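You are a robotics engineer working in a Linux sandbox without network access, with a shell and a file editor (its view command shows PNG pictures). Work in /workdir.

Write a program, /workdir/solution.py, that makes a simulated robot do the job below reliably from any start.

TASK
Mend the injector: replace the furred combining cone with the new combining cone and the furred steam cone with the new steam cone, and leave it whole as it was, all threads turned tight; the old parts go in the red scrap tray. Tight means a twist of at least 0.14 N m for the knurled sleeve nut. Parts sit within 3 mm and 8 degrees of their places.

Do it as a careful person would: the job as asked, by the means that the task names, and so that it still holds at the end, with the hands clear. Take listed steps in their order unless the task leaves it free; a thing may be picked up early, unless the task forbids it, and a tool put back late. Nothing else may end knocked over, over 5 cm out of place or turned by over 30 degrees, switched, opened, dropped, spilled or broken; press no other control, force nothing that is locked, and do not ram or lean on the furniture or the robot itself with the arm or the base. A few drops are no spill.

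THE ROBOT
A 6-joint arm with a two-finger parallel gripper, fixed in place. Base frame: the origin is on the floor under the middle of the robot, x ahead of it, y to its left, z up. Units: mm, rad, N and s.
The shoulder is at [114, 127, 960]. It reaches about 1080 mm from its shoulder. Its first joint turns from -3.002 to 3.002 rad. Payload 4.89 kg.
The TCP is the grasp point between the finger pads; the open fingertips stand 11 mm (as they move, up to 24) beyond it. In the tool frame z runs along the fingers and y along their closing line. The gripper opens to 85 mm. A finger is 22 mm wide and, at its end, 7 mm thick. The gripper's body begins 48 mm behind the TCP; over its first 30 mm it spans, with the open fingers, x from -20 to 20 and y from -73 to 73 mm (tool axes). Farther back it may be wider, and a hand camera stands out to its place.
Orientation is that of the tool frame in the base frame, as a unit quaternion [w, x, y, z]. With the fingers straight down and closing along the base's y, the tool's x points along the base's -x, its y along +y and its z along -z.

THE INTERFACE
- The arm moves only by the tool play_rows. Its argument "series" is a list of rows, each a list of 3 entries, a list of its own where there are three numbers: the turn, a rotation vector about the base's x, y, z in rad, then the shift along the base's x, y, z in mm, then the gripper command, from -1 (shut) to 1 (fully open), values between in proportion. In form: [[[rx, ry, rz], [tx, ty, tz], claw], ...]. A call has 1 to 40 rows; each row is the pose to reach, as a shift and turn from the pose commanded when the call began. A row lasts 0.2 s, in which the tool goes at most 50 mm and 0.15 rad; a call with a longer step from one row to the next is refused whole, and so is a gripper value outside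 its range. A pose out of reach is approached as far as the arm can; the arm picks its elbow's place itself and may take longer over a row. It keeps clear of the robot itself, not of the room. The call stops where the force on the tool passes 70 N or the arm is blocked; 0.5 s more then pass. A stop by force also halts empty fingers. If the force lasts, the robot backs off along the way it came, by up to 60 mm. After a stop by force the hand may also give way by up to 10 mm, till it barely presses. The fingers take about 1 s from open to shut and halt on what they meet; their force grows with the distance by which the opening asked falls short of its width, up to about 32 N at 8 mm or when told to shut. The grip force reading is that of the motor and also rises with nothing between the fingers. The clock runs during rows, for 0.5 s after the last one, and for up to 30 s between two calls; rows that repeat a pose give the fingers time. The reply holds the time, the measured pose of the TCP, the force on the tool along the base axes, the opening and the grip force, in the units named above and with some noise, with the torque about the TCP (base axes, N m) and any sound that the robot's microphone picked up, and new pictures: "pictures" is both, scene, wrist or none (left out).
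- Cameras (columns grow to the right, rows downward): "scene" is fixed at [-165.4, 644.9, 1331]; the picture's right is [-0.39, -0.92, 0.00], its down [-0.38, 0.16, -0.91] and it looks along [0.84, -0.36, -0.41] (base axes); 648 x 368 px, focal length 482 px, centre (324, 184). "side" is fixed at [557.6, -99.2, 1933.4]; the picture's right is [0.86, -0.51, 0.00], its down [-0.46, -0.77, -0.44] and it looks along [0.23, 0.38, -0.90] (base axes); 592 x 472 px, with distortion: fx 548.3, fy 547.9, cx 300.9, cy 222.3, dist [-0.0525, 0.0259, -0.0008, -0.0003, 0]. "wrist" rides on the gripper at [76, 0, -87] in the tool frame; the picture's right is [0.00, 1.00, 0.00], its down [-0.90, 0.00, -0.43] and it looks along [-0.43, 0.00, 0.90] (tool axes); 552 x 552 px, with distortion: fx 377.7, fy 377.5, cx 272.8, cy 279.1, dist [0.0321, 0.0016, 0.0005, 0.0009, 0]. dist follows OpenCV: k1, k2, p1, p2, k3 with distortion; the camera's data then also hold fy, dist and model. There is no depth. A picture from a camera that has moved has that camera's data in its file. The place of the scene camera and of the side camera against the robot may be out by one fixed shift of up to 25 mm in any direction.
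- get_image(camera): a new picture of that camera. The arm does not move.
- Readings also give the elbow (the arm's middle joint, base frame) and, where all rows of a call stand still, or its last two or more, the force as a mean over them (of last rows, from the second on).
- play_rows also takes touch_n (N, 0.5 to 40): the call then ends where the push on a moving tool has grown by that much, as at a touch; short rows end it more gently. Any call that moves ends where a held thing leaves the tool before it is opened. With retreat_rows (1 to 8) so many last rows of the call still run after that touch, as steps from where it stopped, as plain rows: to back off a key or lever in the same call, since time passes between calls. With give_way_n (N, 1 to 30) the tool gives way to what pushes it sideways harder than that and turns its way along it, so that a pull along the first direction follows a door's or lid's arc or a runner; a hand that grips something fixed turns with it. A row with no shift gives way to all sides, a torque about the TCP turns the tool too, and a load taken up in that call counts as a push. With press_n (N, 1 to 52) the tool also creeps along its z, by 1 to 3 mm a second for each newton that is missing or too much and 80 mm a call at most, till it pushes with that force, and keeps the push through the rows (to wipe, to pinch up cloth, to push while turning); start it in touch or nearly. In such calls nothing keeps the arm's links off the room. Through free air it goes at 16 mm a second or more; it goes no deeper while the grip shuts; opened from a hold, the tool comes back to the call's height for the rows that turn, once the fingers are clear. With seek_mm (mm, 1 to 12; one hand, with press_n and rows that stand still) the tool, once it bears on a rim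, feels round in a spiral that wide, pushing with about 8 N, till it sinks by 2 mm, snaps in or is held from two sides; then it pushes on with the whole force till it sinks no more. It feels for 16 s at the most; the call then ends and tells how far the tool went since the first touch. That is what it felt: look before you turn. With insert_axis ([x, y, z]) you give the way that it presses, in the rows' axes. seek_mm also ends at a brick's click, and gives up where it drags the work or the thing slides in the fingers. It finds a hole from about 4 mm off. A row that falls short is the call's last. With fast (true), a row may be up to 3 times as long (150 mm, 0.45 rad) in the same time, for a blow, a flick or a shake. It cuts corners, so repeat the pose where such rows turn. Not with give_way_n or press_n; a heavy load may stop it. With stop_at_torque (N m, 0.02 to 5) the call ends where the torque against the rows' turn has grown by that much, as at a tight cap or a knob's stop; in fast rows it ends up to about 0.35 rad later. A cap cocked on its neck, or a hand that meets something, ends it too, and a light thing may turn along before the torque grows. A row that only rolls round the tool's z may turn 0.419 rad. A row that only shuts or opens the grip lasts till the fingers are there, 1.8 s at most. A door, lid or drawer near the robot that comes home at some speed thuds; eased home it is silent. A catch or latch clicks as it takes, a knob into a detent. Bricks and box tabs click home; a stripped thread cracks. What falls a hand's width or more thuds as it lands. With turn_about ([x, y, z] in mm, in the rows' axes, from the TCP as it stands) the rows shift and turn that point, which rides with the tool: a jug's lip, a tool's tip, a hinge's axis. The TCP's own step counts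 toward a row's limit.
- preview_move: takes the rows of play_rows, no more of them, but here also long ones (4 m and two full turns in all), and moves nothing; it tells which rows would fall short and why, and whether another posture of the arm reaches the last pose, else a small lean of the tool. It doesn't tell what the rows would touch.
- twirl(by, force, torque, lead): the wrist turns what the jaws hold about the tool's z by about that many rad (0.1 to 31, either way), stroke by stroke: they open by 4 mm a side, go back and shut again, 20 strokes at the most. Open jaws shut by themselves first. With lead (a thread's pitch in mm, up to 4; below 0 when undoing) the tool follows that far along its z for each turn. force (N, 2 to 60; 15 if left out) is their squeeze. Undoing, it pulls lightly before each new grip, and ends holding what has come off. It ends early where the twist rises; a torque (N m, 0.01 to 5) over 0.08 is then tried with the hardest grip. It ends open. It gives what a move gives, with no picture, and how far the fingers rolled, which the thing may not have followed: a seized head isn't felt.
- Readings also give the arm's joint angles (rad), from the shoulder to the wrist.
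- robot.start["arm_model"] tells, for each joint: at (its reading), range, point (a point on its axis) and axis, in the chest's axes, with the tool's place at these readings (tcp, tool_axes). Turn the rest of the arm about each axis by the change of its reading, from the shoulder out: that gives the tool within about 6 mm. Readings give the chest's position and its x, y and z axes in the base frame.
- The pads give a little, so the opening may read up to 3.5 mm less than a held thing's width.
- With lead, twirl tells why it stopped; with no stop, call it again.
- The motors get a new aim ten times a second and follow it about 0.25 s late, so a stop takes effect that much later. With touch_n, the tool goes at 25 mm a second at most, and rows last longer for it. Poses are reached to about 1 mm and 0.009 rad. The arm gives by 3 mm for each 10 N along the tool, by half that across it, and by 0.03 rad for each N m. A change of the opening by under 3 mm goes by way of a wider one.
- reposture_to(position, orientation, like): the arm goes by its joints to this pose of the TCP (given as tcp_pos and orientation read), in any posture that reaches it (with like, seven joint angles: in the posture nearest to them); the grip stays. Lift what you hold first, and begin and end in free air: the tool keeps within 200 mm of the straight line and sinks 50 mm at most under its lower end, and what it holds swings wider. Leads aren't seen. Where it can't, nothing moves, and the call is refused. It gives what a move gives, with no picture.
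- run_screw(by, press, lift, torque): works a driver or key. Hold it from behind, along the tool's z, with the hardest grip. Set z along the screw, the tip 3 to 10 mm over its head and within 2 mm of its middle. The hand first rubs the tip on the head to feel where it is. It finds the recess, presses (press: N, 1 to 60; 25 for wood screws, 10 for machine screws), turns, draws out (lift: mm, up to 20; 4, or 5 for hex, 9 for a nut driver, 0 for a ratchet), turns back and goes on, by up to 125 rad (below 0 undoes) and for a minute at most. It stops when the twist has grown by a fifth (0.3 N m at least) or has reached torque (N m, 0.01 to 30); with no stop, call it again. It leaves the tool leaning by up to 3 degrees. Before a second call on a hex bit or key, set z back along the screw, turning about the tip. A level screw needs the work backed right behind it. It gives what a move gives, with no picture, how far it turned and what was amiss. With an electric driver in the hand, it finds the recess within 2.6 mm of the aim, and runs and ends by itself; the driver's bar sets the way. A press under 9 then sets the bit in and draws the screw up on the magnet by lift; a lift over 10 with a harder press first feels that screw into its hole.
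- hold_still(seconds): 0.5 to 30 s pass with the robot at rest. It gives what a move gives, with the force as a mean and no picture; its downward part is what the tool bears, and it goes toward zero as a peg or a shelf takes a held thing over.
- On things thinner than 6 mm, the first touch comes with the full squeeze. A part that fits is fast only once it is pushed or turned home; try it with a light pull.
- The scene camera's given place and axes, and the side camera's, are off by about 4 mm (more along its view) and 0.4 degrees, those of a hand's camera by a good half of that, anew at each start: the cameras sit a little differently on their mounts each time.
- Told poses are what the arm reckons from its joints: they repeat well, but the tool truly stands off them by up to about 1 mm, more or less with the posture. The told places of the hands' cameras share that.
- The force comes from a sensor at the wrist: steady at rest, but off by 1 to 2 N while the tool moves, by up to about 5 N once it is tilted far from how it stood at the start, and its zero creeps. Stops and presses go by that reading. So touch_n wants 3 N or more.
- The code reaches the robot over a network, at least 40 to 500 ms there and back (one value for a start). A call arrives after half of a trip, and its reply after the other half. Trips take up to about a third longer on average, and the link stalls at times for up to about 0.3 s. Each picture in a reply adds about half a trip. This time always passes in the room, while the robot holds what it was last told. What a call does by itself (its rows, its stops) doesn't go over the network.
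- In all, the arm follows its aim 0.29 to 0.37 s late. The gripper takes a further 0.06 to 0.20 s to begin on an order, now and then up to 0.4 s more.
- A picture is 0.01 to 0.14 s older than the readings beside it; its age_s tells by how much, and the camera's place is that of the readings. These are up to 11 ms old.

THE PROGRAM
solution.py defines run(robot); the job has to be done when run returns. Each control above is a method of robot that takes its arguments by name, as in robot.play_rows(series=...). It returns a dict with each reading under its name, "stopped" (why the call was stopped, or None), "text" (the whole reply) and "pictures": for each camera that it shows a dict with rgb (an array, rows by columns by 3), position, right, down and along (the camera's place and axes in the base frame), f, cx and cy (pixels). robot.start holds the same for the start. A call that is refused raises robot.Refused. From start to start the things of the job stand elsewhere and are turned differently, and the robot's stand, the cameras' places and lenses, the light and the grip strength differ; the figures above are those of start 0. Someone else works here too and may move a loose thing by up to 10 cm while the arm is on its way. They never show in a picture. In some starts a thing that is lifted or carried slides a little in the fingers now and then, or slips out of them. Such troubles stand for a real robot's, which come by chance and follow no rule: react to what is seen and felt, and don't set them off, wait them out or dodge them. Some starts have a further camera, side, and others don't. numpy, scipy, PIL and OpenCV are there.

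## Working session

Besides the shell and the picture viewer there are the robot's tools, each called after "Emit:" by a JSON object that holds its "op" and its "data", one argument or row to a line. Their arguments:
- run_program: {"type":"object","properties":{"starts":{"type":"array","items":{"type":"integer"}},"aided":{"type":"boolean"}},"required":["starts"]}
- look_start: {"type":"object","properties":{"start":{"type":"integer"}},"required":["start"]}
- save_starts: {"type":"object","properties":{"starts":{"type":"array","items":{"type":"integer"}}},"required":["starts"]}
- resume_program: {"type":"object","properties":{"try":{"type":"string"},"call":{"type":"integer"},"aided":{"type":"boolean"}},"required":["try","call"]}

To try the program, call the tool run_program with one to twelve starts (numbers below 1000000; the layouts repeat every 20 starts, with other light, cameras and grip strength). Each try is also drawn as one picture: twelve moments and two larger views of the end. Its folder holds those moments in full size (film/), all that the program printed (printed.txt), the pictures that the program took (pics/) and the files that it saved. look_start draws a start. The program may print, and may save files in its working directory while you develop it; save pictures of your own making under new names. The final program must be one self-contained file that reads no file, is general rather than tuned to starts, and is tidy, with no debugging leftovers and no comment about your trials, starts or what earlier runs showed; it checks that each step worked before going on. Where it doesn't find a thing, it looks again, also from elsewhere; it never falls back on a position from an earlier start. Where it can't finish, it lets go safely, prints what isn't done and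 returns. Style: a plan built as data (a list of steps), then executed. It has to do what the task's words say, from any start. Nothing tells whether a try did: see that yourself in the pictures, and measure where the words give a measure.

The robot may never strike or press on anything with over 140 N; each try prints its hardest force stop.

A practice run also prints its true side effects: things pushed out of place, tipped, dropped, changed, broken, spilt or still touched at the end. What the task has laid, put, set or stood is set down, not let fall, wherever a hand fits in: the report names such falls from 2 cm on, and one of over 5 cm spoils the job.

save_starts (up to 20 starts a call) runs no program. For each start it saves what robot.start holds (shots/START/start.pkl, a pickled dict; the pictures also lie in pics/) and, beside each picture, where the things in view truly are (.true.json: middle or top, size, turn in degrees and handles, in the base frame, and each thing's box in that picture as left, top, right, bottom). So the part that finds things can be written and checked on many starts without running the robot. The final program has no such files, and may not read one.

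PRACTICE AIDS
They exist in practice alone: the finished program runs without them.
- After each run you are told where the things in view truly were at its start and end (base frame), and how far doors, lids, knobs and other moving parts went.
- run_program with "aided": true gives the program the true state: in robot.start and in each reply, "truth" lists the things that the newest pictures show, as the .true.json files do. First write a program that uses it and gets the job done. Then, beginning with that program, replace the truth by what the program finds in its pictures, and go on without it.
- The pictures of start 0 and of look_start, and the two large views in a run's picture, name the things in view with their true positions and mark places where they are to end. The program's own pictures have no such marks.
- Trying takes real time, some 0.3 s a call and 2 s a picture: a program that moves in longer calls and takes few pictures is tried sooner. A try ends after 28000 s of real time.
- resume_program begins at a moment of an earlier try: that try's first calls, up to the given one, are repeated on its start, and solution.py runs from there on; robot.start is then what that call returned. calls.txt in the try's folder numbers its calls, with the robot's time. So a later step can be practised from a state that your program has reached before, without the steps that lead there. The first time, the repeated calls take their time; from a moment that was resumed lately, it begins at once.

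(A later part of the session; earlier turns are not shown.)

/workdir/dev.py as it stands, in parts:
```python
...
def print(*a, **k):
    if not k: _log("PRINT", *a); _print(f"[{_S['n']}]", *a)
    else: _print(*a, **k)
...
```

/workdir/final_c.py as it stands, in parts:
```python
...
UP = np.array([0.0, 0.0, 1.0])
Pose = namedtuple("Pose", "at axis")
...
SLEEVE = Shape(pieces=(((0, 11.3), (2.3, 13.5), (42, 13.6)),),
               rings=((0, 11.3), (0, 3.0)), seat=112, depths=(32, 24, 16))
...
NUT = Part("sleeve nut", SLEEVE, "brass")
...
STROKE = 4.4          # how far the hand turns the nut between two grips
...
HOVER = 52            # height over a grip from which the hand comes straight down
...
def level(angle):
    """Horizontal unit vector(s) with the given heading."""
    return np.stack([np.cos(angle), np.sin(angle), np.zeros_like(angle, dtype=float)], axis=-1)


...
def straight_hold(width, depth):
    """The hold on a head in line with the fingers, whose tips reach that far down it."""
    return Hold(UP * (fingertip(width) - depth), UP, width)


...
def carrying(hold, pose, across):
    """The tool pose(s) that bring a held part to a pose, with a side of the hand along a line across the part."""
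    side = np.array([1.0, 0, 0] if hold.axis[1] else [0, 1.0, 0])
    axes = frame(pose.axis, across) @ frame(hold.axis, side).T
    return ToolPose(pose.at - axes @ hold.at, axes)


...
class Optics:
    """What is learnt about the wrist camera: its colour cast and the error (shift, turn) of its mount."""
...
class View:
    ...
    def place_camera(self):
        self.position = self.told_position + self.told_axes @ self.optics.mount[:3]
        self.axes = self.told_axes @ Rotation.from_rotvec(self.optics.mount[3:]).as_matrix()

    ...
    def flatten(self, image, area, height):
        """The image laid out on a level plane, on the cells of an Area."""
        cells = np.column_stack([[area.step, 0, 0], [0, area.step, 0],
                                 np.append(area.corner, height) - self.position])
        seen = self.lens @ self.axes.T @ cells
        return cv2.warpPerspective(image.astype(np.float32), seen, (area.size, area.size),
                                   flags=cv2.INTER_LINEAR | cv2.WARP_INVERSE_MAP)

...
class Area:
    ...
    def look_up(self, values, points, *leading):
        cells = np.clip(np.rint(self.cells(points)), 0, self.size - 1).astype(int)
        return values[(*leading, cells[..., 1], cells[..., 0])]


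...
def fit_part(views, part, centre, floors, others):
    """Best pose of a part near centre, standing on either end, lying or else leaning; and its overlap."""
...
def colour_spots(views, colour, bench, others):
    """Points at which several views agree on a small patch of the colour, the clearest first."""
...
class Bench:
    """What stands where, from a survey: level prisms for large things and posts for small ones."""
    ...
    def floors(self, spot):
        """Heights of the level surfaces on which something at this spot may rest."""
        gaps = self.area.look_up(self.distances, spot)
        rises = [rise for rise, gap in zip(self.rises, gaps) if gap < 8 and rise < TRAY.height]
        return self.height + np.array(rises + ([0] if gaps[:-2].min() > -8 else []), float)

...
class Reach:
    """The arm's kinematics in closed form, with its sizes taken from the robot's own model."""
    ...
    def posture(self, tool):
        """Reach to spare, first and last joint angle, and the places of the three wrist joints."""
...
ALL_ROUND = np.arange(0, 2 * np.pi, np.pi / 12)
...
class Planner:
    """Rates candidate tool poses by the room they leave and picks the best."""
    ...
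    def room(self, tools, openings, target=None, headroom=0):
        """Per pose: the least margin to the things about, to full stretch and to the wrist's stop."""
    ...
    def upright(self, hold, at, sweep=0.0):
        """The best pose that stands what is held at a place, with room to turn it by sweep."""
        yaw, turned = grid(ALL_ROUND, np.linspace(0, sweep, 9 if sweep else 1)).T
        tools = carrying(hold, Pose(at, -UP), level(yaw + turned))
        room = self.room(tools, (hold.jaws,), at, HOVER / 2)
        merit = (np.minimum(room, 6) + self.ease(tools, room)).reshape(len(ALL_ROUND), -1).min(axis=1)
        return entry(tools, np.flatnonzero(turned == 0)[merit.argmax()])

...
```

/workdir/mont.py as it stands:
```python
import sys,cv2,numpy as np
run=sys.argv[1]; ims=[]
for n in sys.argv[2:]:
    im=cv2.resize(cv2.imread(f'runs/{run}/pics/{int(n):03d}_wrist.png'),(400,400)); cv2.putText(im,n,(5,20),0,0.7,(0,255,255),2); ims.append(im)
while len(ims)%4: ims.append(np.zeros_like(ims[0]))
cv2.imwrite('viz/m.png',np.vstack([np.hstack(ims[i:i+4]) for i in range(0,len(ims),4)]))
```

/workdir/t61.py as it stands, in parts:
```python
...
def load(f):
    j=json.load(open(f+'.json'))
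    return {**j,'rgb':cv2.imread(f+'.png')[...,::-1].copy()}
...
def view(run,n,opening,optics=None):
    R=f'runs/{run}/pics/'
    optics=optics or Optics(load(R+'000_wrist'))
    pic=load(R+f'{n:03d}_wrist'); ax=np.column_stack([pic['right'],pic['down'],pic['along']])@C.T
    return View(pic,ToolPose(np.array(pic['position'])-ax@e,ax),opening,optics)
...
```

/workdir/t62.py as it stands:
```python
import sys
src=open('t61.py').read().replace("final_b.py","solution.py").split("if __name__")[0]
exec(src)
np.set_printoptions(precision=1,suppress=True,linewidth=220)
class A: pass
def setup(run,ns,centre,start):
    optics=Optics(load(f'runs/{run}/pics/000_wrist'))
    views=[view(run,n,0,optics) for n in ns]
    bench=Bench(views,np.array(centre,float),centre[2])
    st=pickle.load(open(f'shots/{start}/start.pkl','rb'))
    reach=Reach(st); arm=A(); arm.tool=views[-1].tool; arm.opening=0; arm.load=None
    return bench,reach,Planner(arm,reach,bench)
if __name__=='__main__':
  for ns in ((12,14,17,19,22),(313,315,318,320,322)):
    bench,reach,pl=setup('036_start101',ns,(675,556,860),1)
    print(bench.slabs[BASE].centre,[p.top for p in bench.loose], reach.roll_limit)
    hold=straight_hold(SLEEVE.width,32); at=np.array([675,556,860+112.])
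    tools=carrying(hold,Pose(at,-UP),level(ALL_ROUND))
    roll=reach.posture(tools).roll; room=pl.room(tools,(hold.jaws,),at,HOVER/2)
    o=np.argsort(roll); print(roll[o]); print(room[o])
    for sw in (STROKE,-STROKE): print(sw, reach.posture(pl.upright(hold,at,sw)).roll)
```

View /workdir/viz/m.png

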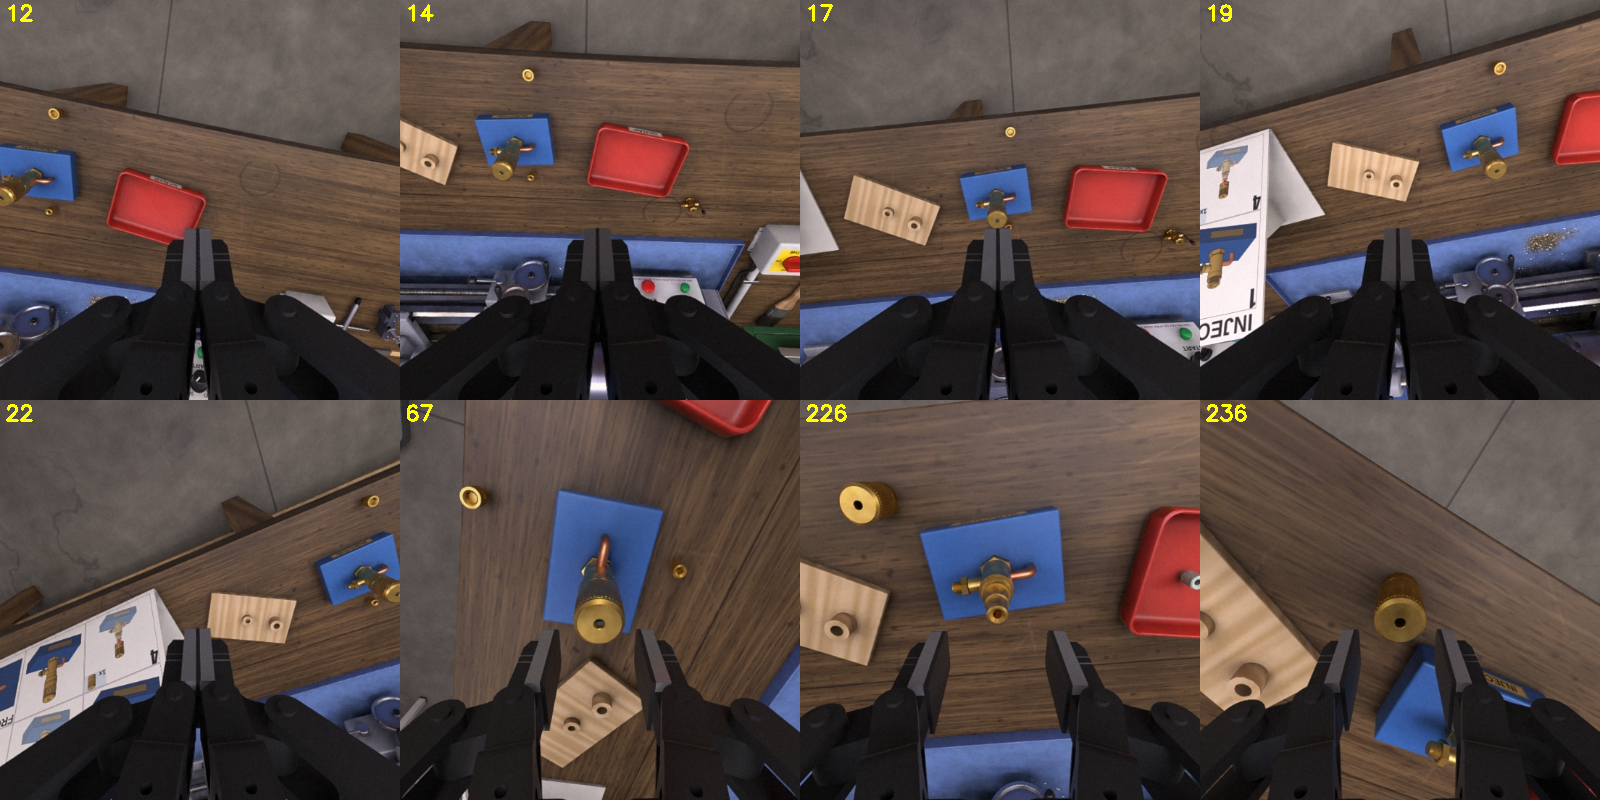

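```bash
cd /workdir && grep "\. bench" runs/038_start101/log.txt | cut -c1-420; sed -n 1,200p src/2_vision.py
```

```text
   . bench 869.2 {'scrap tray': ([556.3, 710.3], 126), 'injector base': ([671.4, 551.4], 139), 'cone board': ([820.6, 434.0], 106)} [[579.0, 502.0, 905.0], [713.0, 611.0, 893.0], [535.0, 849.0, 905.0]] mount [0. 0. 0. 0. 0. 0.] views [9, 11, 13, 15, 17]
   . bench 860.4872584925314 {'scrap tray': ([558.6, 716.4], 126), 'injector base': ([674.6, 556.2], 139), 'cone board': ([824.5, 437.6], 106)} [[581.0, 506.0, 896.0], [712.0, 615.0, 888.0], [538.0, 855.0, 900.0]] mount [0.22 0.68 6.39 0.58 2.16 5.56] views [9, 11, 13, 15, 17]
   . bench 860.4872584925314 {'scrap tray': ([558.7, 716.8], 126), 'injector base': ([674.4, 556.4], 139), 'cone board': ([824.4, 437.5], 106)} [[714.0, 617.0, 884.0], [537.0, 858.0, 896.0], [735.0, 424.0, 902.0], [575.0, 694.0, 886.0], [530.0, 730.0, 892.0]] mount [0.22 0.68 6.39 0.58 2.16 5.56] views [174, 176, 178, 180, 182]
# ---------------------------------------------------------------- pictures

class Optics:
    """What is learnt about the wrist camera: its colour cast and the error (shift, turn) of its mount."""

    def __init__(self, picture):
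        log = np.log(cv2.blur(picture["rgb"], (5, 5)).reshape(-1, 3) + 6.0)
        chroma = log - log[:, 1:2]
        grey = np.abs(chroma).max(axis=1) < 0.2
        self.cast = np.median(chroma[grey & (log[:, 1] > np.percentile(log[grey, 1], 40))], axis=0)
        self.mount = np.zeros(6)


class View:
    """One undistorted, colour-balanced wrist picture."""

    def __init__(self, picture, tool, opening, optics):
        self.tool, self.opening, self.optics = tool, opening, optics
        self.lens = np.array([[picture["f"], 0, picture["cx"]],
                              [0, picture.get("fy", picture["f"]), picture["cy"]], [0, 0, 1]])
        self.told_position = np.array(picture["position"], float)
        self.told_axes = np.column_stack([picture["right"], picture["down"], picture["along"]])
        rgb = cv2.undistort(picture["rgb"], self.lens, np.array(picture.get("dist", [0] * 5), float))
        self.log = np.log(cv2.GaussianBlur(rgb.astype(np.float32), (0, 0), 0.6) + 6) - optics.cast.astype(np.float32)
        smooth = cv2.GaussianBlur(self.log, (0, 0), 0.6)
        self.bright = smooth[..., 1]
        self.yellowness = smooth[..., 1] - smooth[..., 2]
        self.redness = smooth[..., 0] - smooth[..., 1]
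        self.place_camera()

    def place_camera(self):
        self.position = self.told_position + self.told_axes @ self.optics.mount[:3]
        self.axes = self.told_axes @ Rotation.from_rotvec(self.optics.mount[3:]).as_matrix()

    def pixels(self, points):
        seen = (points - self.position) @ (self.axes @ self.lens.T)
        return seen[..., :2] / np.maximum(seen[..., 2:], 1.0)

    def mm_per_pixel(self, point):
        return max((point - self.position) @ self.axes[:, 2], 1.0) / self.lens[0, 0]

    def sample(self, image, points):
        flat = self.pixels(points).astype(np.float32).reshape(-1, 2)
        rows = np.resize(flat, (len(flat) // 1024 + 1, 1024, 2))
        values = cv2.remap(image, rows, None, cv2.INTER_LINEAR)
        return values.reshape(-1, *image.shape[2:])[:len(flat)].reshape(points.shape[:-1] + image.shape[2:])

    def flatten(self, image, area, height):
        """The image laid out on a level plane, on the cells of an Area."""
        cells = np.column_stack([[area.step, 0, 0], [0, area.step, 0],
                                 np.append(area.corner, height) - self.position])
        seen = self.lens @ self.axes.T @ cells
        return cv2.warpPerspective(image.astype(np.float32), seen, (area.size, area.size),
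                                   flags=cv2.INTER_LINEAR | cv2.WARP_INVERSE_MAP)

    def shows(self, point):
        return self.sample(self.free, point[None])[0] > 0.5

    def share(self, colour, points):
        """How much of the colour there is on those of the points that show."""
        shown = self.sample(self.free, points)
        return (self.sample(getattr(self, colour).astype(np.float32), points) * shown).sum() / (shown.sum() + 1e-6)

    @cached_property
    def free(self):
        """1 where the picture shows the room, 0 on its border and where the hand hides it."""
        mask = np.zeros(self.bright.shape, np.uint8)
        mask[8:-8, 8:-8] = 1
        for low, high in hand_boxes(self.opening):
            corners = grid(*zip(np.array(low) - 2.5, np.array(high) + 2.5))
            pixels = self.pixels(self.tool.tcp + corners @ self.tool.axes.T)
            cv2.fillConvexPoly(mask, cv2.convexHull(np.clip(pixels, -3000, 3000).astype(np.int32)), 0)
        return mask.astype(np.float32)

    def uncovered(self, things):
        """Like free, but also 0 on these things, given as (shape, pose)."""
        mask = self.free.copy()
        for shape, pose in things:
            pixels = np.clip(self.pixels(np.concatenate(outline(shape, pose))), -3000, 3000)
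            hull = cv2.convexHull(pixels.astype(np.int32))
            cv2.polylines(cv2.fillConvexPoly(mask, hull, 0), [hull], True, 0, 5)
        return mask

    @cached_property
    def wood(self):
        warmth = self.yellowness + self.redness
        return (warmth > 0.075) & (self.yellowness > -0.04) & (self.redness > 0.04) & (self.redness < 0.4)

    @cached_property
    def red(self):
        return (self.redness > 0.4) & (self.yellowness < 0.22)

    @cached_property
    def in_tray(self):
        """1 on the red scrap tray and on what lies in it, which it tints."""
        shown = (self.red * self.free).astype(np.uint8)
        return cv2.morphologyEx(shown, cv2.MORPH_CLOSE, np.ones((71, 71)), borderValue=0)

    @cached_property
    def blue(self):
        return (self.yellowness < -0.22) & (self.redness < -0.18)

    @cached_property
    def pale(self):
        wood = self.wood & (self.yellowness < 0.4) & (self.free > 0)
        if wood.sum() < 500:
            return wood
        return wood & (self.bright > np.percentile(self.bright[wood], 30) + 0.55)

    @cached_property
    def brass(self):
        """0 to 1: how much yellower than the wood round it a pixel is, or whether it glints."""
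        plain = (self.wood & (self.yellowness < 0.36)).astype(np.float32)
        share = cv2.blur(plain, (61, 61)) + 0.02
        background = (cv2.blur(self.yellowness * plain, (61, 61)) + 0.02 * 0.18) / share
        yellow = np.clip((self.yellowness - background - 0.08) / 0.26, 0, 1)
        yellow *= (self.redness < 0.7) | (self.yellowness > 0.55)
        glint = (self.bright > 5.45 - 0.6 * self.in_tray) & (self.redness < 0.04 + 0.22 * self.in_tray)
        glint &= self.yellowness > 0.08
        return cv2.morphologyEx(np.maximum(yellow, glint).astype(np.float32), cv2.MORPH_CLOSE, disc(2))

    @cached_property
    def furred(self):
        """0 to 1: how well a pixel matches the grey-green of scale."""
        tint = 0.26 * self.in_tray * (self.yellowness < 0.12)
        grey = np.clip((0.03 + tint - self.redness) / 0.06, 0, 1) * (self.redness > -0.3)
        return (grey * np.clip((self.yellowness + 0.2) / 0.1, 0, 1)).astype(np.float32)


class Area:
    """A square of cells on the bench; arrays over it are indexed [y, x]."""

    def __init__(self, centre, reach, step):
        self.step, self.size = step, int(2 * reach / step)
        self.corner = np.array(centre[:2], float) - reach

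    def cells(self, points):
        return (np.asarray(points)[..., :2] - self.corner) / self.step

    def places(self, cells):
        return self.corner + np.asarray(cells) * self.step

    def look_up(self, values, points, *leading):
        cells = np.clip(np.rint(self.cells(points)), 0, self.size - 1).astype(int)
        return values[(*leading, cells[..., 1], cells[..., 0])]


def blobs(mask, least_area):
    contours, _ = cv2.findContours(mask.astype(np.uint8), cv2.RETR_EXTERNAL, cv2.CHAIN_APPROX_SIMPLE)
    return [contour for contour in contours if cv2.contourArea(contour) >= least_area]


def disc(radius):
    return cv2.getStructuringElement(cv2.MORPH_ELLIPSE, (2 * radius + 1, 2 * radius + 1))


# ---------------------------------------------------------------- finding slabs

class Placed(namedtuple("Placed", "centre yaw")):
    """Where a slab stands: the middle of its foot and the heading of its long side."""

    def points(self, places):
        """Points of its foot, given by their places along and across it."""
        return self.centre + places @ level(self.yaw + np.array([0, np.pi / 2]))

    def rim(self, length, width):
        square = grid(*[np.linspace(-0.5, 0.5, 13)] * 2)
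        return self.points(square[np.abs(square).max(axis=1) == 0.5] * (length, width))


def footprints(views, slab, area, bench):
    """Per cell: how many views show the slab's colour both at its foot and top, and how many could."""
    votes = np.zeros((2, area.size, area.size), np.float32)
    for view in views:
        solid = np.zeros(view.bright.shape, np.uint8)
        mask = cv2.morphologyEx(getattr(view, slab.colour).astype(np.uint8), cv2.MORPH_OPEN, disc(1))
        length_in_pixels = slab.length * view.lens[0, 0] / (view.position[2] - bench)
        for contour in blobs(mask, 150):
            slab_sized = cv2.minEnclosingCircle(contour)[1] < 0.8 * length_in_pixels
            cv2.drawContours(solid, [cv2.convexHull(contour) if slab_sized else contour], -1, 1, cv2.FILLED)
        for count, image in zip(votes, (solid * view.free, view.free)):
            count += np.minimum(*[view.flatten(image, area, bench + rise) for rise in (0, slab.height)])
    return votes


def find_slab(views, slab, area, bench):
    """Where a rectangle of the slab's colour and size stands, or None."""
    shown, seen = footprints(views, slab, area, bench)
    least = min(len(views), 2) - 0.5
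    mask = ((shown > 0.6 * seen) & (shown > least)).astype(np.uint8)
    mask = cv2.morphologyEx(mask, cv2.MORPH_CLOSE, disc(int(6 / area.step)))
    found = []
    for contour in blobs(mask, 0.35 * slab.length * slab.width / area.step ** 2):
        cell, sides, degrees = cv2.minAreaRect(contour)
        placed = Placed(np.append(area.places(cell), bench), np.radians(degrees + 90 * (sides[1] > sides[0])))
        if area.look_up(seen > least, placed.rim(slab.length + 30, slab.width + 30)).mean() > 0.6:
            found.append((np.abs((np.sort(sides) + 1) * area.step - (slab.width, slab.length)).sum(), placed))
    misfit, placed = min(found, key=lambda fit: fit[0], default=(np.inf, None))
    return placed if misfit < 30 else None
```

```bash
cd /workdir && cat > t64.py <<'EOF'
exec(open('t62.py').read().split("if __name__=='__main__':\n  for")[0])
run='036_start101'
optics=Optics(load(f'runs/{run}/pics/000_wrist')); optics.mount[:]=[0.22,0.68,6.39,0.58e-3,2.16e-3,5.56e-3]
views=[view(run,n,0,optics) for n in (12,14,17,19,22)]
ims=[]
for h in (859.5,860,860.5,861):
    b=Bench(views,np.array([674.5,556,h]),h)
    print(h,b.area.look_up(b.distances,np.array([675,556.]))[-2:])
    seen, wood = sum(np.array([v.flatten(v.free*m,b.area,h) for m in (1,v.wood)]) for v in views)
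    im=np.dstack([np.clip(wood*80,0,255)]*3).astype(np.uint8)
    im[b.distances[...,-1]<0]=(0,0,160); im[(b.distances[...,-2]<0)&(b.distances[...,-1]>=0)]=(160,0,0)
    ims.append(im[140:500,140:500][::-1])
cv2.imwrite('viz/m.png',cv2.resize(np.hstack(ims),None,fx=1.1,fy=1.1))
EOF
python3 t64.py
```

```text
859.5 [218.4 225.6]
860 [217.5 225.6]
860.5 [217.5 224.7]
861 [216.3 224.4]
```

View /workdir/viz/m.png

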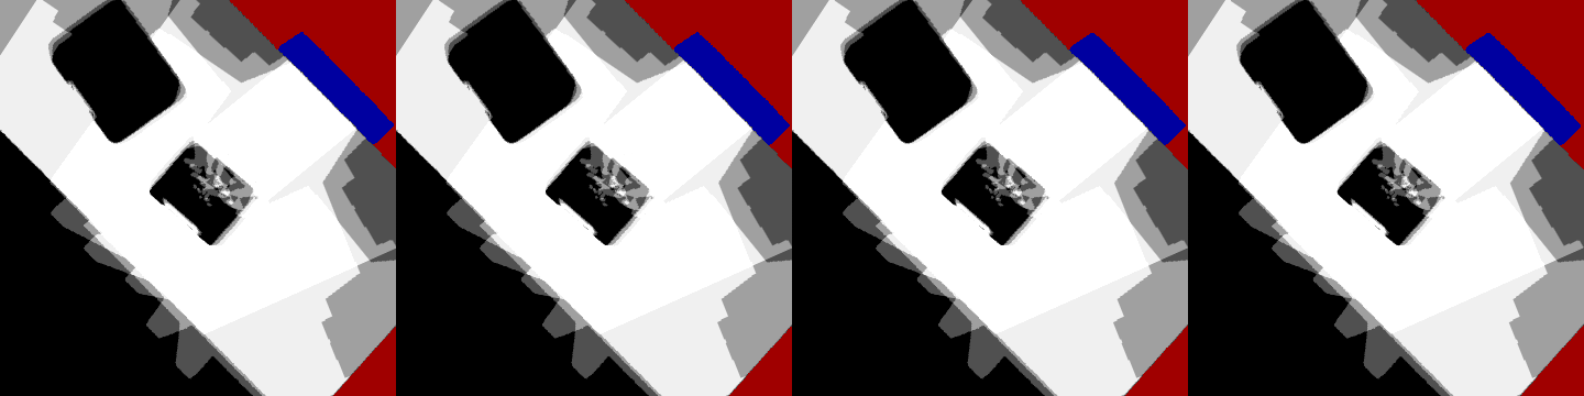

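```bash
cd /workdir && sed -n 200,290p src/2_vision.py; cat > t64.py <<'EOF'
exec(open('t62.py').read().split("if __name__=='__main__':\n  for")[0])
run='036_start101'
optics=Optics(load(f'runs/{run}/pics/000_wrist')); optics.mount[:]=[0.22,0.68,6.39,0.58e-3,2.16e-3,5.56e-3]
views=[view(run,n,0,optics) for n in (12,14,17,19,22)]
st=pickle.load(open('shots/1/start.pkl','rb')); reach=Reach(st); arm=A(); arm.tool=view(run,63,0).tool; arm.opening=0; arm.load=None
for h in (859.5,860,860.3,860.6,861):
  for c in ((674.5,556),(673.8,555.3)):
    b=Bench(views,np.array([*c,h]),h); pl=Planner(arm,reach,b)
    hold=straight_hold(SLEEVE.width,32); at=np.array([*c,h+112.])
    tools=carrying(hold,Pose(at,-UP),level(ALL_ROUND))
    roll=reach.posture(tools).roll; room=pl.room(tools,(hold.jaws,),at,HOVER/2)
    print(h,[p.top for p in b.loose], room[np.argsort(roll)].round().astype(int), reach.posture(pl.upright(hold,at,STROKE)).roll)
EOF
python3 t64.py
```

```text
def find_bench_height(views, area, heights):
    """The height at which two views agree best on a tray-sized red patch, or None."""
    def agreement(height):
        if find_slab(views, TRAY, area, height) is None:
            return 0.0
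        shown, seen = footprints(views, TRAY, area, height)
        return (shown > 1.5).sum() / ((shown > 0.5) & (seen > 1.5)).sum()

    agreements = [agreement(height) for height in heights]
    return heights[int(np.argmax(agreements))] if max(agreements) > 0.6 else None


# ---------------------------------------------------------------- finding parts

def ring_strength(view, faces, rings):
    """Mean strength (0 to 1) of the picture's edges on the rings of an upright part, for a batch of places."""
    around, gap = spokes(UP, 32), 0.9 * view.mm_per_pixel(faces.mean(axis=0))
    strengths = []
    for depth, radius in rings:
        centres = faces[:, None] - depth * UP
        inner, outer = (view.sample(view.log, centres + (radius + side) * around) for side in (-gap, gap))
        step = np.linalg.norm(inner - outer, axis=-1)
        strengths.append((step / (step + 0.3)).mean(axis=-1))
    return np.mean(strengths, axis=0)


def spot_rings(view, shape, guess, reach):
    """Middle of an upright part's face, sought at the height of guess, and how clear it stands out."""
    def strength(shifts):
        return ring_strength(view, guess + np.pad(shifts, ((0, 0), (0, 1))), shape.rings)

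    step = 1.2 * view.mm_per_pixel(guess)
    line = np.arange(-reach, reach + step, step)
    shifts = grid(line, line)
    strengths = strength(shifts)
    shift, top = climb(strength, shifts[strengths.argmax()], (step / 2, step / 2), 4)
    return guess + np.append(shift, 0), top - np.median(strengths)


def triangulate(views, spots, height, doubt):
    """The point where the sight lines to the spots meet, near a height; and their worst miss."""
    rows, values = [UP[None] * 0.3 / doubt], [[height * 0.3 / doubt]]
    for view, spot in zip(views, spots):
        sight = unit(spot - view.position)
        rows.append(np.eye(3) - np.outer(sight, sight))
        values.append(rows[-1] @ spot)
    point = np.linalg.lstsq(np.vstack(rows), np.concatenate(values), rcond=None)[0]
    return point, max(np.linalg.norm(row @ point - value) for row, value in zip(rows[1:], values[1:]))


def solve_mount(views, pixels, point, height_doubt):
    """Correct the camera's mount so that one point explains the pixels; gives the point and misfit."""
    mount = views[0].optics.mount

    def residuals(values):
        mount[:] = values[3:]
        errors = []
        for view, pixel in zip(views, pixels):
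            view.place_camera()
            errors.append((view.pixels(values[:3]) - pixel) * view.mm_per_pixel(point) / 0.15)
        return np.concatenate(errors + [values[3:6] / 3, values[6:] / 0.005, [(values[2] - point[2]) / height_doubt]])

    best = least_squares(residuals, np.concatenate([point, mount]), x_scale=[1] * 6 + [0.005] * 3).x
    return best[:3], 0.15 * np.abs(residuals(best)[:2 * len(views)]).max()


class Silhouettes:
    """Compares a part's outline with the patches of its colour round one place in several views."""
    SIZE = 112

    def __init__(self, views, part, centre, others):
        self.shape, self.patches = part.shape, []
        for view in views:
            if not view.shows(centre):
                continue
            zoom = view.mm_per_pixel(centre) * self.SIZE / (2.4 * part.shape.length)
            offset = self.SIZE / 2 - zoom * view.pixels(centre)
            warp = np.column_stack([zoom * np.eye(2), offset])
            trust = view.uncovered(others) * np.where(view.wood | view.red, 1, 0.35 + 0.65 * getattr(view, part.colour))
            colour, weight = (cv2.warpAffine(image.astype(np.float32), warp, (self.SIZE, self.SIZE))
                              for image in (getattr(view, part.colour), trust))
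            self.patches.append((view, zoom, offset, colour, weight, (2 * colour - 1) * weight))

    def masks(self, pose):
        pieces = outline(self.shape, pose)
        for view, zoom, offset, *_ in self.patches:
            mask = np.zeros((self.SIZE, self.SIZE), np.uint8)
            for piece in pieces:
                pixels = (16 * (view.pixels(piece) * zoom + offset)).astype(np.int32)
859.5 [array([581.1, 506.1, 895.5]), array([708.8, 612.8, 891.5]), array([538.8, 859.3, 895.5])] [-14  12  39  44  44  44  44  44  44  44  44  44  44  44  44  44  44  44  44  44  44  44  29   3] 1.8820797077338989
859.5 [array([581.1, 506.1, 895.5]), array([708.8, 612.8, 891.5]), array([538.8, 859.3, 895.5])] [-14  12  39  45  45  45  45  45  45  45  45  45  45  45  45  45  45  45  45  45  45  45  29   3] 1.8818243616409904
860 [array([581.1, 506. , 896. ]), array([708.4, 612.8, 892. ]), array([538.8, 858.8, 896. ]), array([724.7, 304.3, 888. ])] [-14  12  39  44  44  44  44  44  44  44  44  44  44  44  44  44  44  44  44  44  44  44  29   3] 1.8820797077338989
860 [array([581.1, 506. , 896. ]), array([708.4, 612.8, 892. ]), array([538.8, 858.8, 896. ]), array([724.7, 304.3, 888. ])] [-14  12  39  45  45  45  45  45  45  45  45  45  45  45  45  45  45  45  45  45  45  45  29   3] 1.8818243616409904
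860.3 [array([581. , 506. , 896.3]), array([708.2, 612.8, 892.3]), array([538.8, 858.5, 896.3])] [-14  12  39  44  44  44  44  44  44  44  44  44  44  44  44  44  44  44  44  44  44  44  29   3] 1.8820797077338989
860.3 [array([581. , 506. , 896.3]), array([708.2, 612.8, 892.3]), array([538.8, 858.5, 896.3]), array([724.6, 304.3, 888.3])] [-14  12  39  45  45  45  45  45  45  45  45  45  45  45  45  45  45  45  45  45  45  45  29   3] 1.8818243616409904
860.6 [array([581. , 505.9, 896.6]), array([711.4, 614.6, 888.6]), array([538.8, 858.2, 896.6]), array([724.5, 304.3, 888.6])] [-14  12  39  44  44  44  44  44  44  44  44  44  44  44  44  44  44  44  44  44  44  44  29   3] 1.8820797077338989
860.6 [array([581. , 505.9, 896.6]), array([711.4, 614.6, 888.6]), array([538.8, 858.2, 896.6]), array([724.5, 304.3, 888.6])] [-14  12  39  45  45  45  45  45  45  45  45  45  45  45  45  45  45  45  45  45  45  45  29   3] 1.8818243616409904
861 [array([580.9, 505.8, 897. ]), array([711.4, 614.2, 889. ]), array([538.8, 857.8, 897. ])] [-14  12  39  44  44  44  44  44  44  44  44  44  44  44  44  44  44  44  44  44  44  44  29   3] 1.8820797077338989
861 [array([580.9, 505.8, 897. ]), array([711.4, 614.2, 889. ]), array([538.8, 857.8, 897. ]), array([724.3, 304.4, 889. ])] [-14  12  39  45  45  45  45  45  45  45  45  45  45  45  45  45  45  45  45  45  45  45  29   3] 1.8818243616409904
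```

```bash
cd /workdir && cat > t65.py <<'EOF'
exec(open('t62.py').read().split("if __name__=='__main__':\n  for")[0])
run='036_start101'
optics=Optics(load(f'runs/{run}/pics/000_wrist'))
views=[view(run,n,0,optics) for n in (12,14,17,19,22)]
st=pickle.load(open('shots/1/start.pkl','rb')); reach=Reach(st); arm=A(); arm.tool=view(run,63,0).tool; arm.opening=0; arm.load=None
rng=np.random.default_rng(0)
for k in range(30):
    optics.mount[:]=np.array([0.22,0.68,6.39,0.58e-3,2.16e-3,5.56e-3])+rng.normal(size=6)*[.3,.3,.6,1e-3,1e-3,1e-3]
    for v in views: v.place_camera()
    h=860.4+rng.normal()*.3; c=np.array([674.2,555.8])+rng.normal(size=2)*.4
    b=Bench(views,np.array([*c,h]),h); pl=Planner(arm,reach,b)
    hold=straight_hold(SLEEVE.width,32); at=np.array([*c,h+112.])
    tools=carrying(hold,Pose(at,-UP),level(ALL_ROUND))
    roll=reach.posture(tools).roll; room=pl.room(tools,(hold.jaws,),at,HOVER/2)
    r=reach.posture(pl.upright(hold,at,STROKE)).roll
    if room[np.argsort(roll)][2:-2].min()<30: print(k,[p.top for p in b.loose], room[np.argsort(roll)].round().astype(int), r)
print('done')
EOF
python3 t65.py 2>&1 | tail -12; ls runs/036_start100/pics | grep wrist.png | cut -c1-3 | tr '\n' ' '
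```

```text
10 [array([581.5, 506.5, 896.4]), array([701.9, 566.3, 948.4]), array([702.5, 612.4, 900.4]), array([539.5, 859.8, 896.4]), array([725. , 304.6, 888.4])] [-14  12   8   3  -2  -7  -5  -5  -7  -3   3   8  13  14   8   3  -2  -7  -5  -5  -7  -3   3   3] -2.307113353054875
13 [array([580.8, 506.5, 896. ]), array([701., 566., 948.]), array([701.2, 612.5, 900. ]), array([538.5, 858.9, 896. ]), array([724.5, 305. , 888. ])] [-14  12   7   2  -3  -8  -6  -6  -8  -4   2   7  12  13   7   2  -3  -8  -6  -6  -8  -4   2   3] -2.3069976678078437
27 [array([581. , 507.1, 896. ]), array([701.2, 567.3, 948. ]), array([701.7, 613.5, 900. ]), array([538.3, 860.7, 896. ]), array([725. , 305.4, 888. ])] [-14  12   7   2  -3  -8  -6  -6  -8  -3   2   8  13  12   7   2  -3  -8  -6  -6  -8  -3   2   3] 1.0966054420907934
done
000 003 006 009 011 014 017 019 022 026 028 031 034 037 039 048 050 053 055 058 061 065 122 129 137 140 147 155 159 161 163 165 169 192 195 197 199 202 226 228 230 234 238 240 242 244 247 253 255 258 260 264 266 269 271 273 280 282 284 287 290 303 305 308 310 
```

View /workdir/runs/036_start100/film.png

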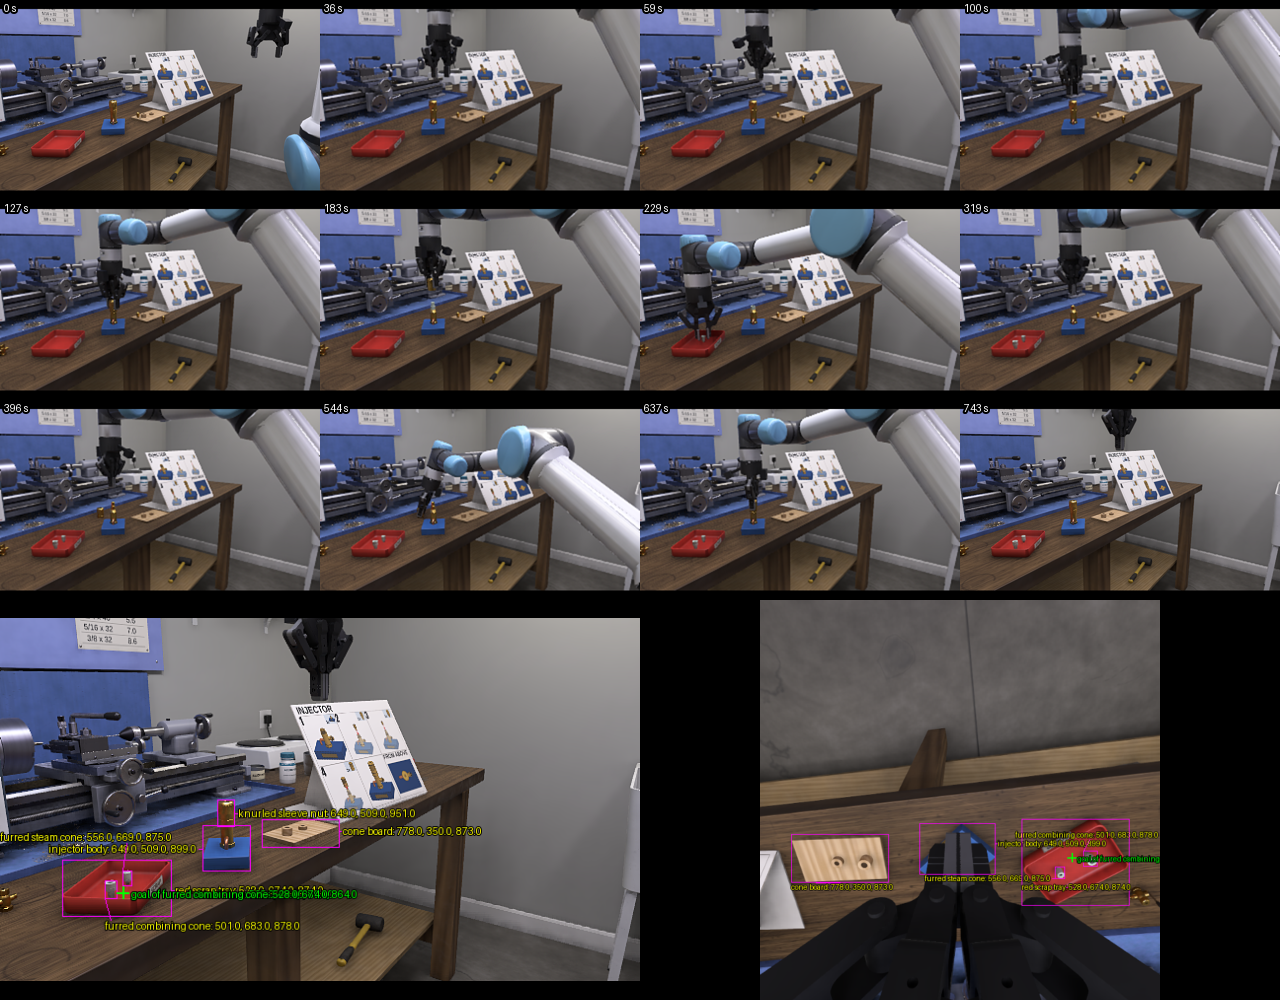

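```bash
cd /workdir && python3 mont.py 036_start100 226 228 230 234 238 240 242 244 247 253 255 258 260 264 282 287; sed -n 290,381p src/2_vision.py
```

```text
                pixels = (16 * (view.pixels(piece) * zoom + offset)).astype(np.int32)
                cv2.fillConvexPoly(mask, cv2.convexHull(pixels), 1, shift=4)
            yield mask

    def pose(self, placing):
        """The pose for a placing: where the part's middle is, what it rests on, its heading and its sag."""
        x, y, floor, angle, sag = placing
        return resting(self.shape, (x, y), lying_axis(angle, sag), floor)

    def gain(self, pose):
        return sum(float((mask * patch[-1]).sum()) for mask, patch in zip(self.masks(pose), self.patches))

    def gains(self, placings):
        return np.array([self.gain(self.pose(placing)) for placing in placings])

    def improve(self, placings, steps, halvings):
        return np.array([climb(self.gains, placing, steps, halvings)[0] for placing in placings])

    def overlap(self, pose):
        """Share of the outline and of the colour round it that coincide, in the better views."""
        shares = []
        for mask, (*_, colour, weight, _) in zip(self.masks(pose), self.patches):
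            near = cv2.dilate(mask, disc(12))
            shares.append((mask * colour * weight).sum() / (np.maximum(mask, near * colour) * weight + 1e-6).sum())
        return float(np.mean(sorted(shares)[len(shares) // 3:]))


def fit_part(views, part, centre, floors, others):
    """Best pose of a part near centre, standing on either end, lying or else leaning; and its overlap."""
    shape, silhouettes = part.shape, Silhouettes(views, part, centre, others)
    if len(silhouettes.patches) < min(len(views), 2):
        return None, 0.0
    fits = []
    for sag, floor in itertools.product({np.pi / 2, -np.pi / 2, 0.0, shape.sag}, floors):
        lying = abs(sag) < 1
        angles = np.arange(0, 2 * np.pi, np.pi / 6) if lying else (0,)
        placings = silhouettes.improve([(*centre[:2], floor, angle, sag) for angle in angles], (4, 4, 0, 0, 0), 1)
        if lying:
            both_ways = placings.reshape(2, -1, 5)
            placings = both_ways[:, sum(map(silhouettes.gains, both_ways)).argmax()]
        fits += list(silhouettes.improve(placings, (2, 2, 0, 0.2 * lying, 0), 4))
    at_rest = fits[silhouettes.gains(fits).argmax()]
    leaning = silhouettes.improve([at_rest], (2, 2, 2, 0.2, 0.2), 4)[0]
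    doubts = (0.0, 0.07 if leaning[2] > min(floors) - 2 else 1.0)
    poses = map(silhouettes.pose, (at_rest, leaning))
    rated = [(pose, silhouettes.overlap(pose) - doubt) for pose, doubt in zip(poses, doubts)]
    return max(rated, key=lambda fit: fit[1])


def knurling(view, pose):
    """How ribbed the sleeve nut looks where the pose has its knurled band."""
    across = unit(np.cross(pose.axis, view.position - pose.at))
    angles = np.linspace(-0.8, 0.8, 44)[:, None]
    arc = SLEEVE.radius * (np.cross(across, pose.axis) * np.cos(angles) + across * np.sin(angles))
    band = pose.at + np.arange(8, 19)[:, None, None] * pose.axis + arc
    return np.abs(np.diff(view.sample(view.bright, band).mean(axis=0), 2)).mean()


def right_way_round(views, pose):
    """The sleeve nut's outline is alike both ways round; its knurl or its flat face tells which holds."""
    ways = (pose, Pose(pose.at + SLEEVE.length * pose.axis, -pose.axis))
    if not is_on_end(pose):
        return max(ways, key=lambda way: sum(knurling(view, way) for view in views))
    upright, upended = sorted(ways, key=lambda way: way.axis[2])
    face = upright.at + np.arange(5, 10)[:, None, None] * spokes(UP, 24)
    return upright if np.median([view.sample(view.bright, face).std() for view in views]) < 0.18 else upended


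def colour_spots(views, colour, bench, others):
    """Points at which several views agree on a small patch of the colour, the clearest first."""
    sights = []
    for index, view in enumerate(views):
        mask = (getattr(view, colour) * view.uncovered(others) > 0.5).astype(np.uint8)
        mask = cv2.morphologyEx(mask, cv2.MORPH_CLOSE, disc(2))
        for pixel, radius in map(cv2.minEnclosingCircle, blobs(cv2.morphologyEx(mask, cv2.MORPH_OPEN, disc(1)), 20)):
            if radius < 36:
                sights.append((index, view.position, unit(view.axes @ np.linalg.solve(view.lens, (*pixel, 1)))))
    if not sights:
        return []
    owners, eyes, rays = map(np.array, zip(*sights))
    heights = bench + np.arange(6, 150, 4)[:, None]
    points = (eyes + rays * ((heights - eyes[:, 2]) / rays[:, 2])[..., None]).reshape(-1, 3)
    agreement = np.clip(1 - np.linalg.norm(np.cross(points[:, None] - eyes, rays), axis=-1) / 9, 0, 1)
    spots = []
    while True:
        support = sum(agreement[:, owners == index].max(axis=1) for index in set(owners))
        if support.max() < 1.4:
            return spots
        spots.append(points[support.argmax()])
        agreement[:, agreement[support.argmax()] > 0] = 0
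```

View /workdir/viz/m.png

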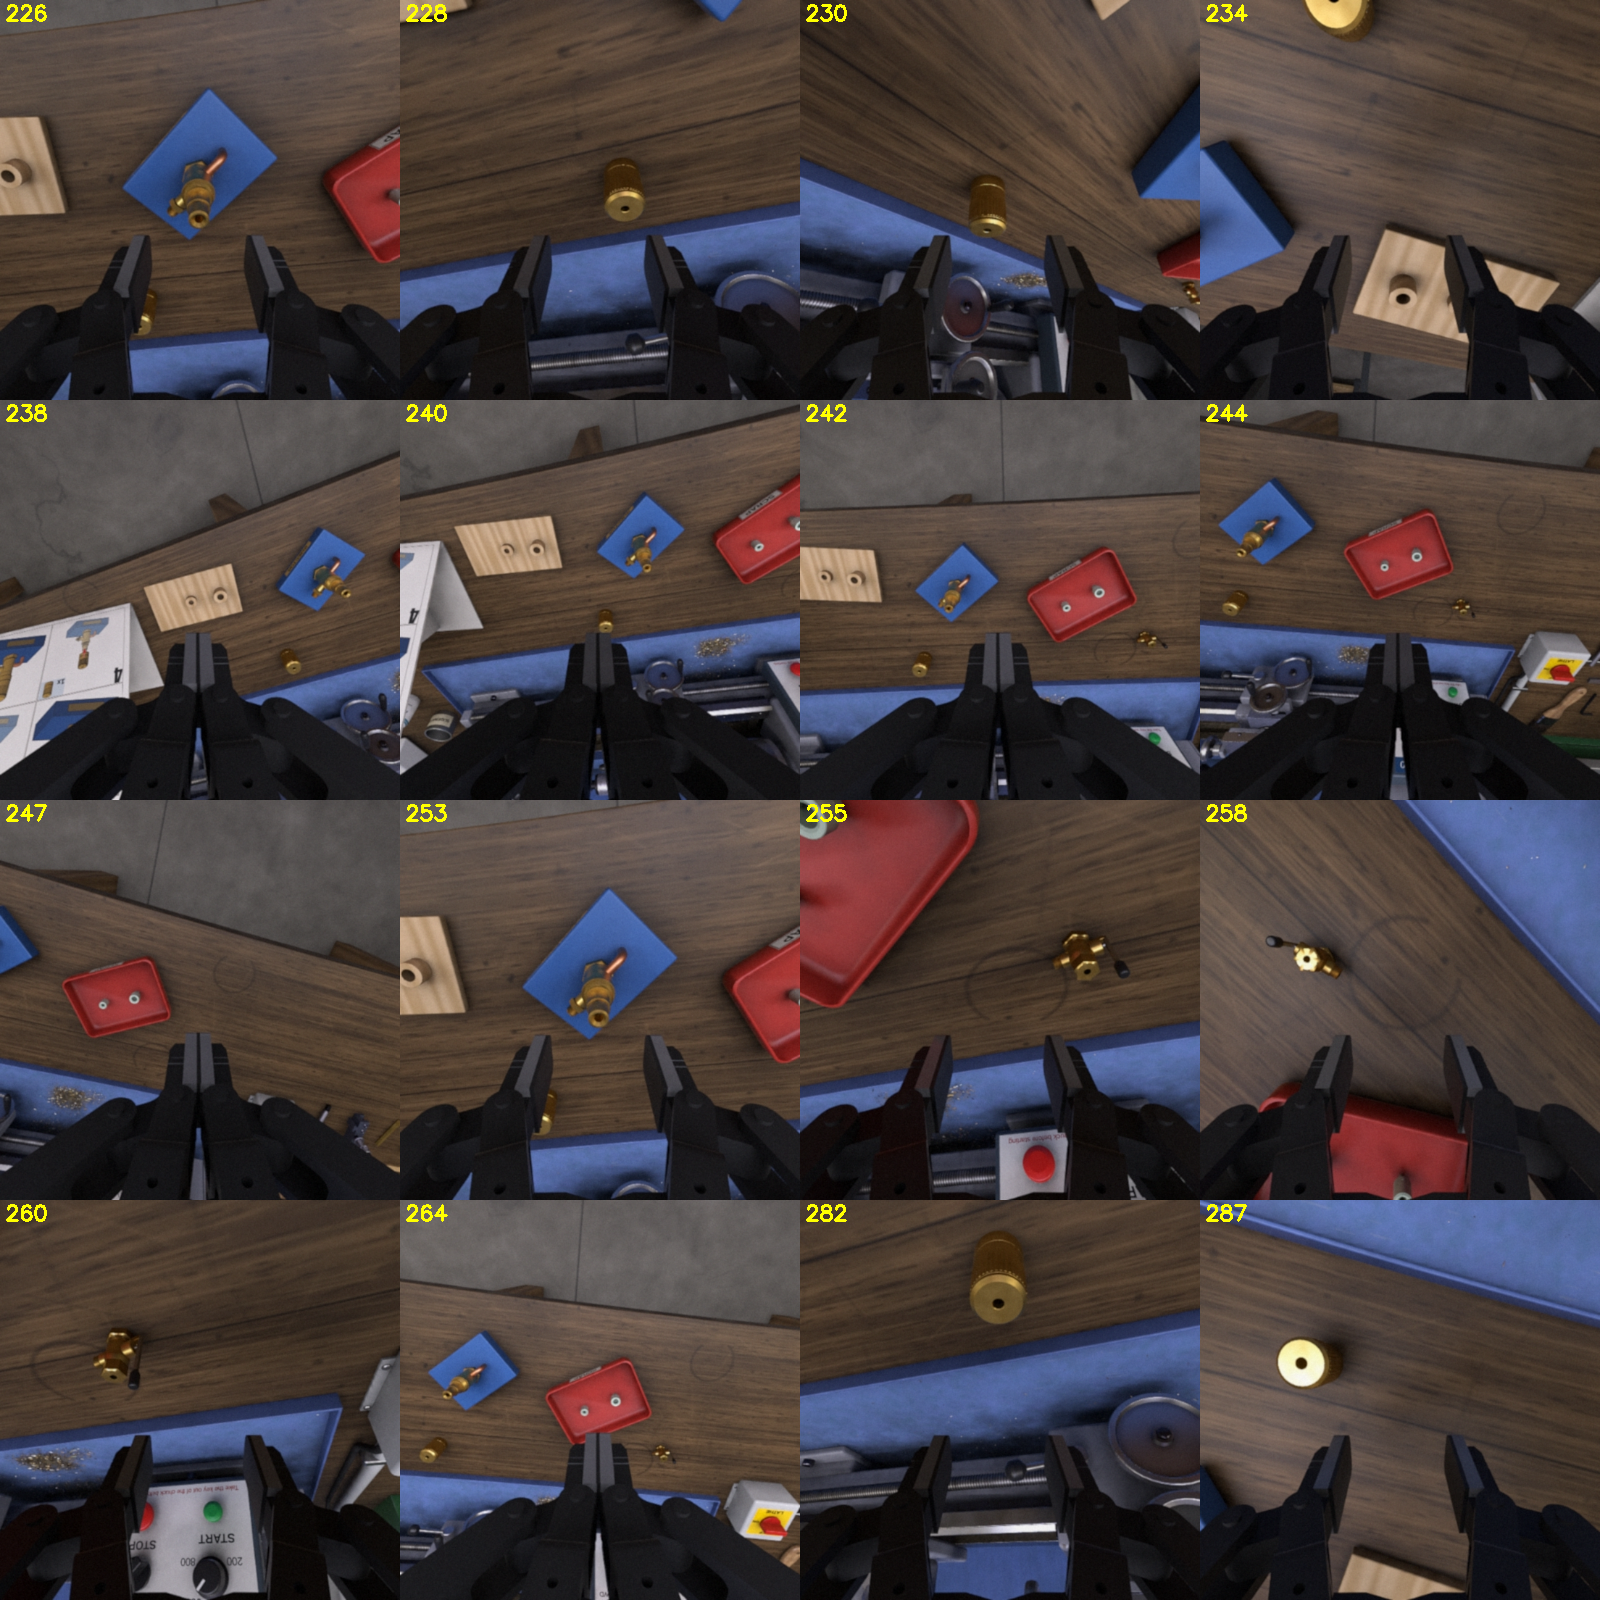

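```bash
cd /workdir && grep "\. bench" runs/038_start100/log.txt | cut -c1-420; cat > t66.py <<'EOF'
exec(open('t62.py').read().split("if __name__=='__main__':\n  for")[0])
import re
run='036_start100'
optics=Optics(load(f'runs/{run}/pics/000_wrist'))
l=[l for l in open('runs/038_start100/log.txt') if '. bench' in l][-1]
optics.mount[:]=np.array(re.search(r'mount \[(.*?)\]',l)[1].split(),float)*[1,1,1,1e-3,1e-3,1e-3]; h=float(l.split()[2])
ims=[]
for ns in ((238,240,242,244,247),(264,266,269,271,273)):
    views=[view(run,n,0,optics) for n in ns]
    b=Bench(views,np.array([648.5,509,h]),h)
    for s in colour_spots(views,'brass',h,b.fixtures):
        print(s,b.area.look_up(b.searchable,s),b.floors(s),b.area.look_up(b.distances,s), fit_part(views,NUT,s,b.floors(s) if len(b.floors(s)) else np.array([h]),b.fixtures))
    seen, wood = sum(np.array([v.flatten(v.free*m,b.area,h) for m in (1,v.wood)]) for v in views)
    im=np.dstack([np.clip(wood*80,0,255)]*3).astype(np.uint8)
    im[b.distances[...,-1]<0]=(0,0,160); im[(b.distances[...,-2]<0)&(b.distances[...,-1]>=0)]=(160,0,0)
    ims.append(im[140:500,140:500][::-1]); print()
    ims.append(cv2.resize(cv2.cvtColor((views[2].brass*255).astype(np.uint8),cv2.COLOR_GRAY2BGR),(360,360)))
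cv2.imwrite('viz/m.png',cv2.resize(np.hstack(ims),None,fx=1.1,fy=1.1))
EOF
python3 t66.py
```

```text
   . bench 857.5 {'scrap tray': ([532.7, 677.4], 166), 'injector base': ([653.5, 510.4], 175), 'cone board': ([783.8, 350.4], 130)} [[752.0, 408.0, 898.0], [692.0, 314.0, 898.0], [509.0, 837.0, 882.0]] mount [0. 0. 0. 0. 0. 0.] views [9, 11, 13, 15, 17]
   . bench 859.4632469418702 {'scrap tray': ([529.9, 676.1], 166), 'injector base': ([650.4, 509.9], 175), 'cone board': ([780.3, 350.4], 130)} [[749.0, 408.0, 899.0], [689.0, 314.0, 899.0], [506.0, 836.0, 883.0]] mount [-0.19 -1.92 -1.48 -0.38  2.93  1.92] views [9, 11, 13, 15, 17]
[504.3 828.8 873.5] True [859.5] [ 87.2  87.2 293.1 469.4 325.2  99.3 102.2] (Pose(at=array([499.7, 860.7, 873.1]), axis=array([ 0.1, -1. ,  0. ])), 0.43697720766067505)

[817.5 562.1 877.5] True [859.5] [233.4 233.4 112.7 134.5 133.1  66.3 106.2] (Pose(at=array([816. , 561.1, 901.5]), axis=array([ 0.,  0., -1.])), 0.8655112385749817)
[500.4 820.9 877.5] True [859.5] [ 78.5  78.5 286.2 466.1 318.6 106.2 106.2] (Pose(at=array([501.8, 862.3, 873.1]), axis=array([ 0.1, -1. ,  0. ])), 0.5959914326667786)
```

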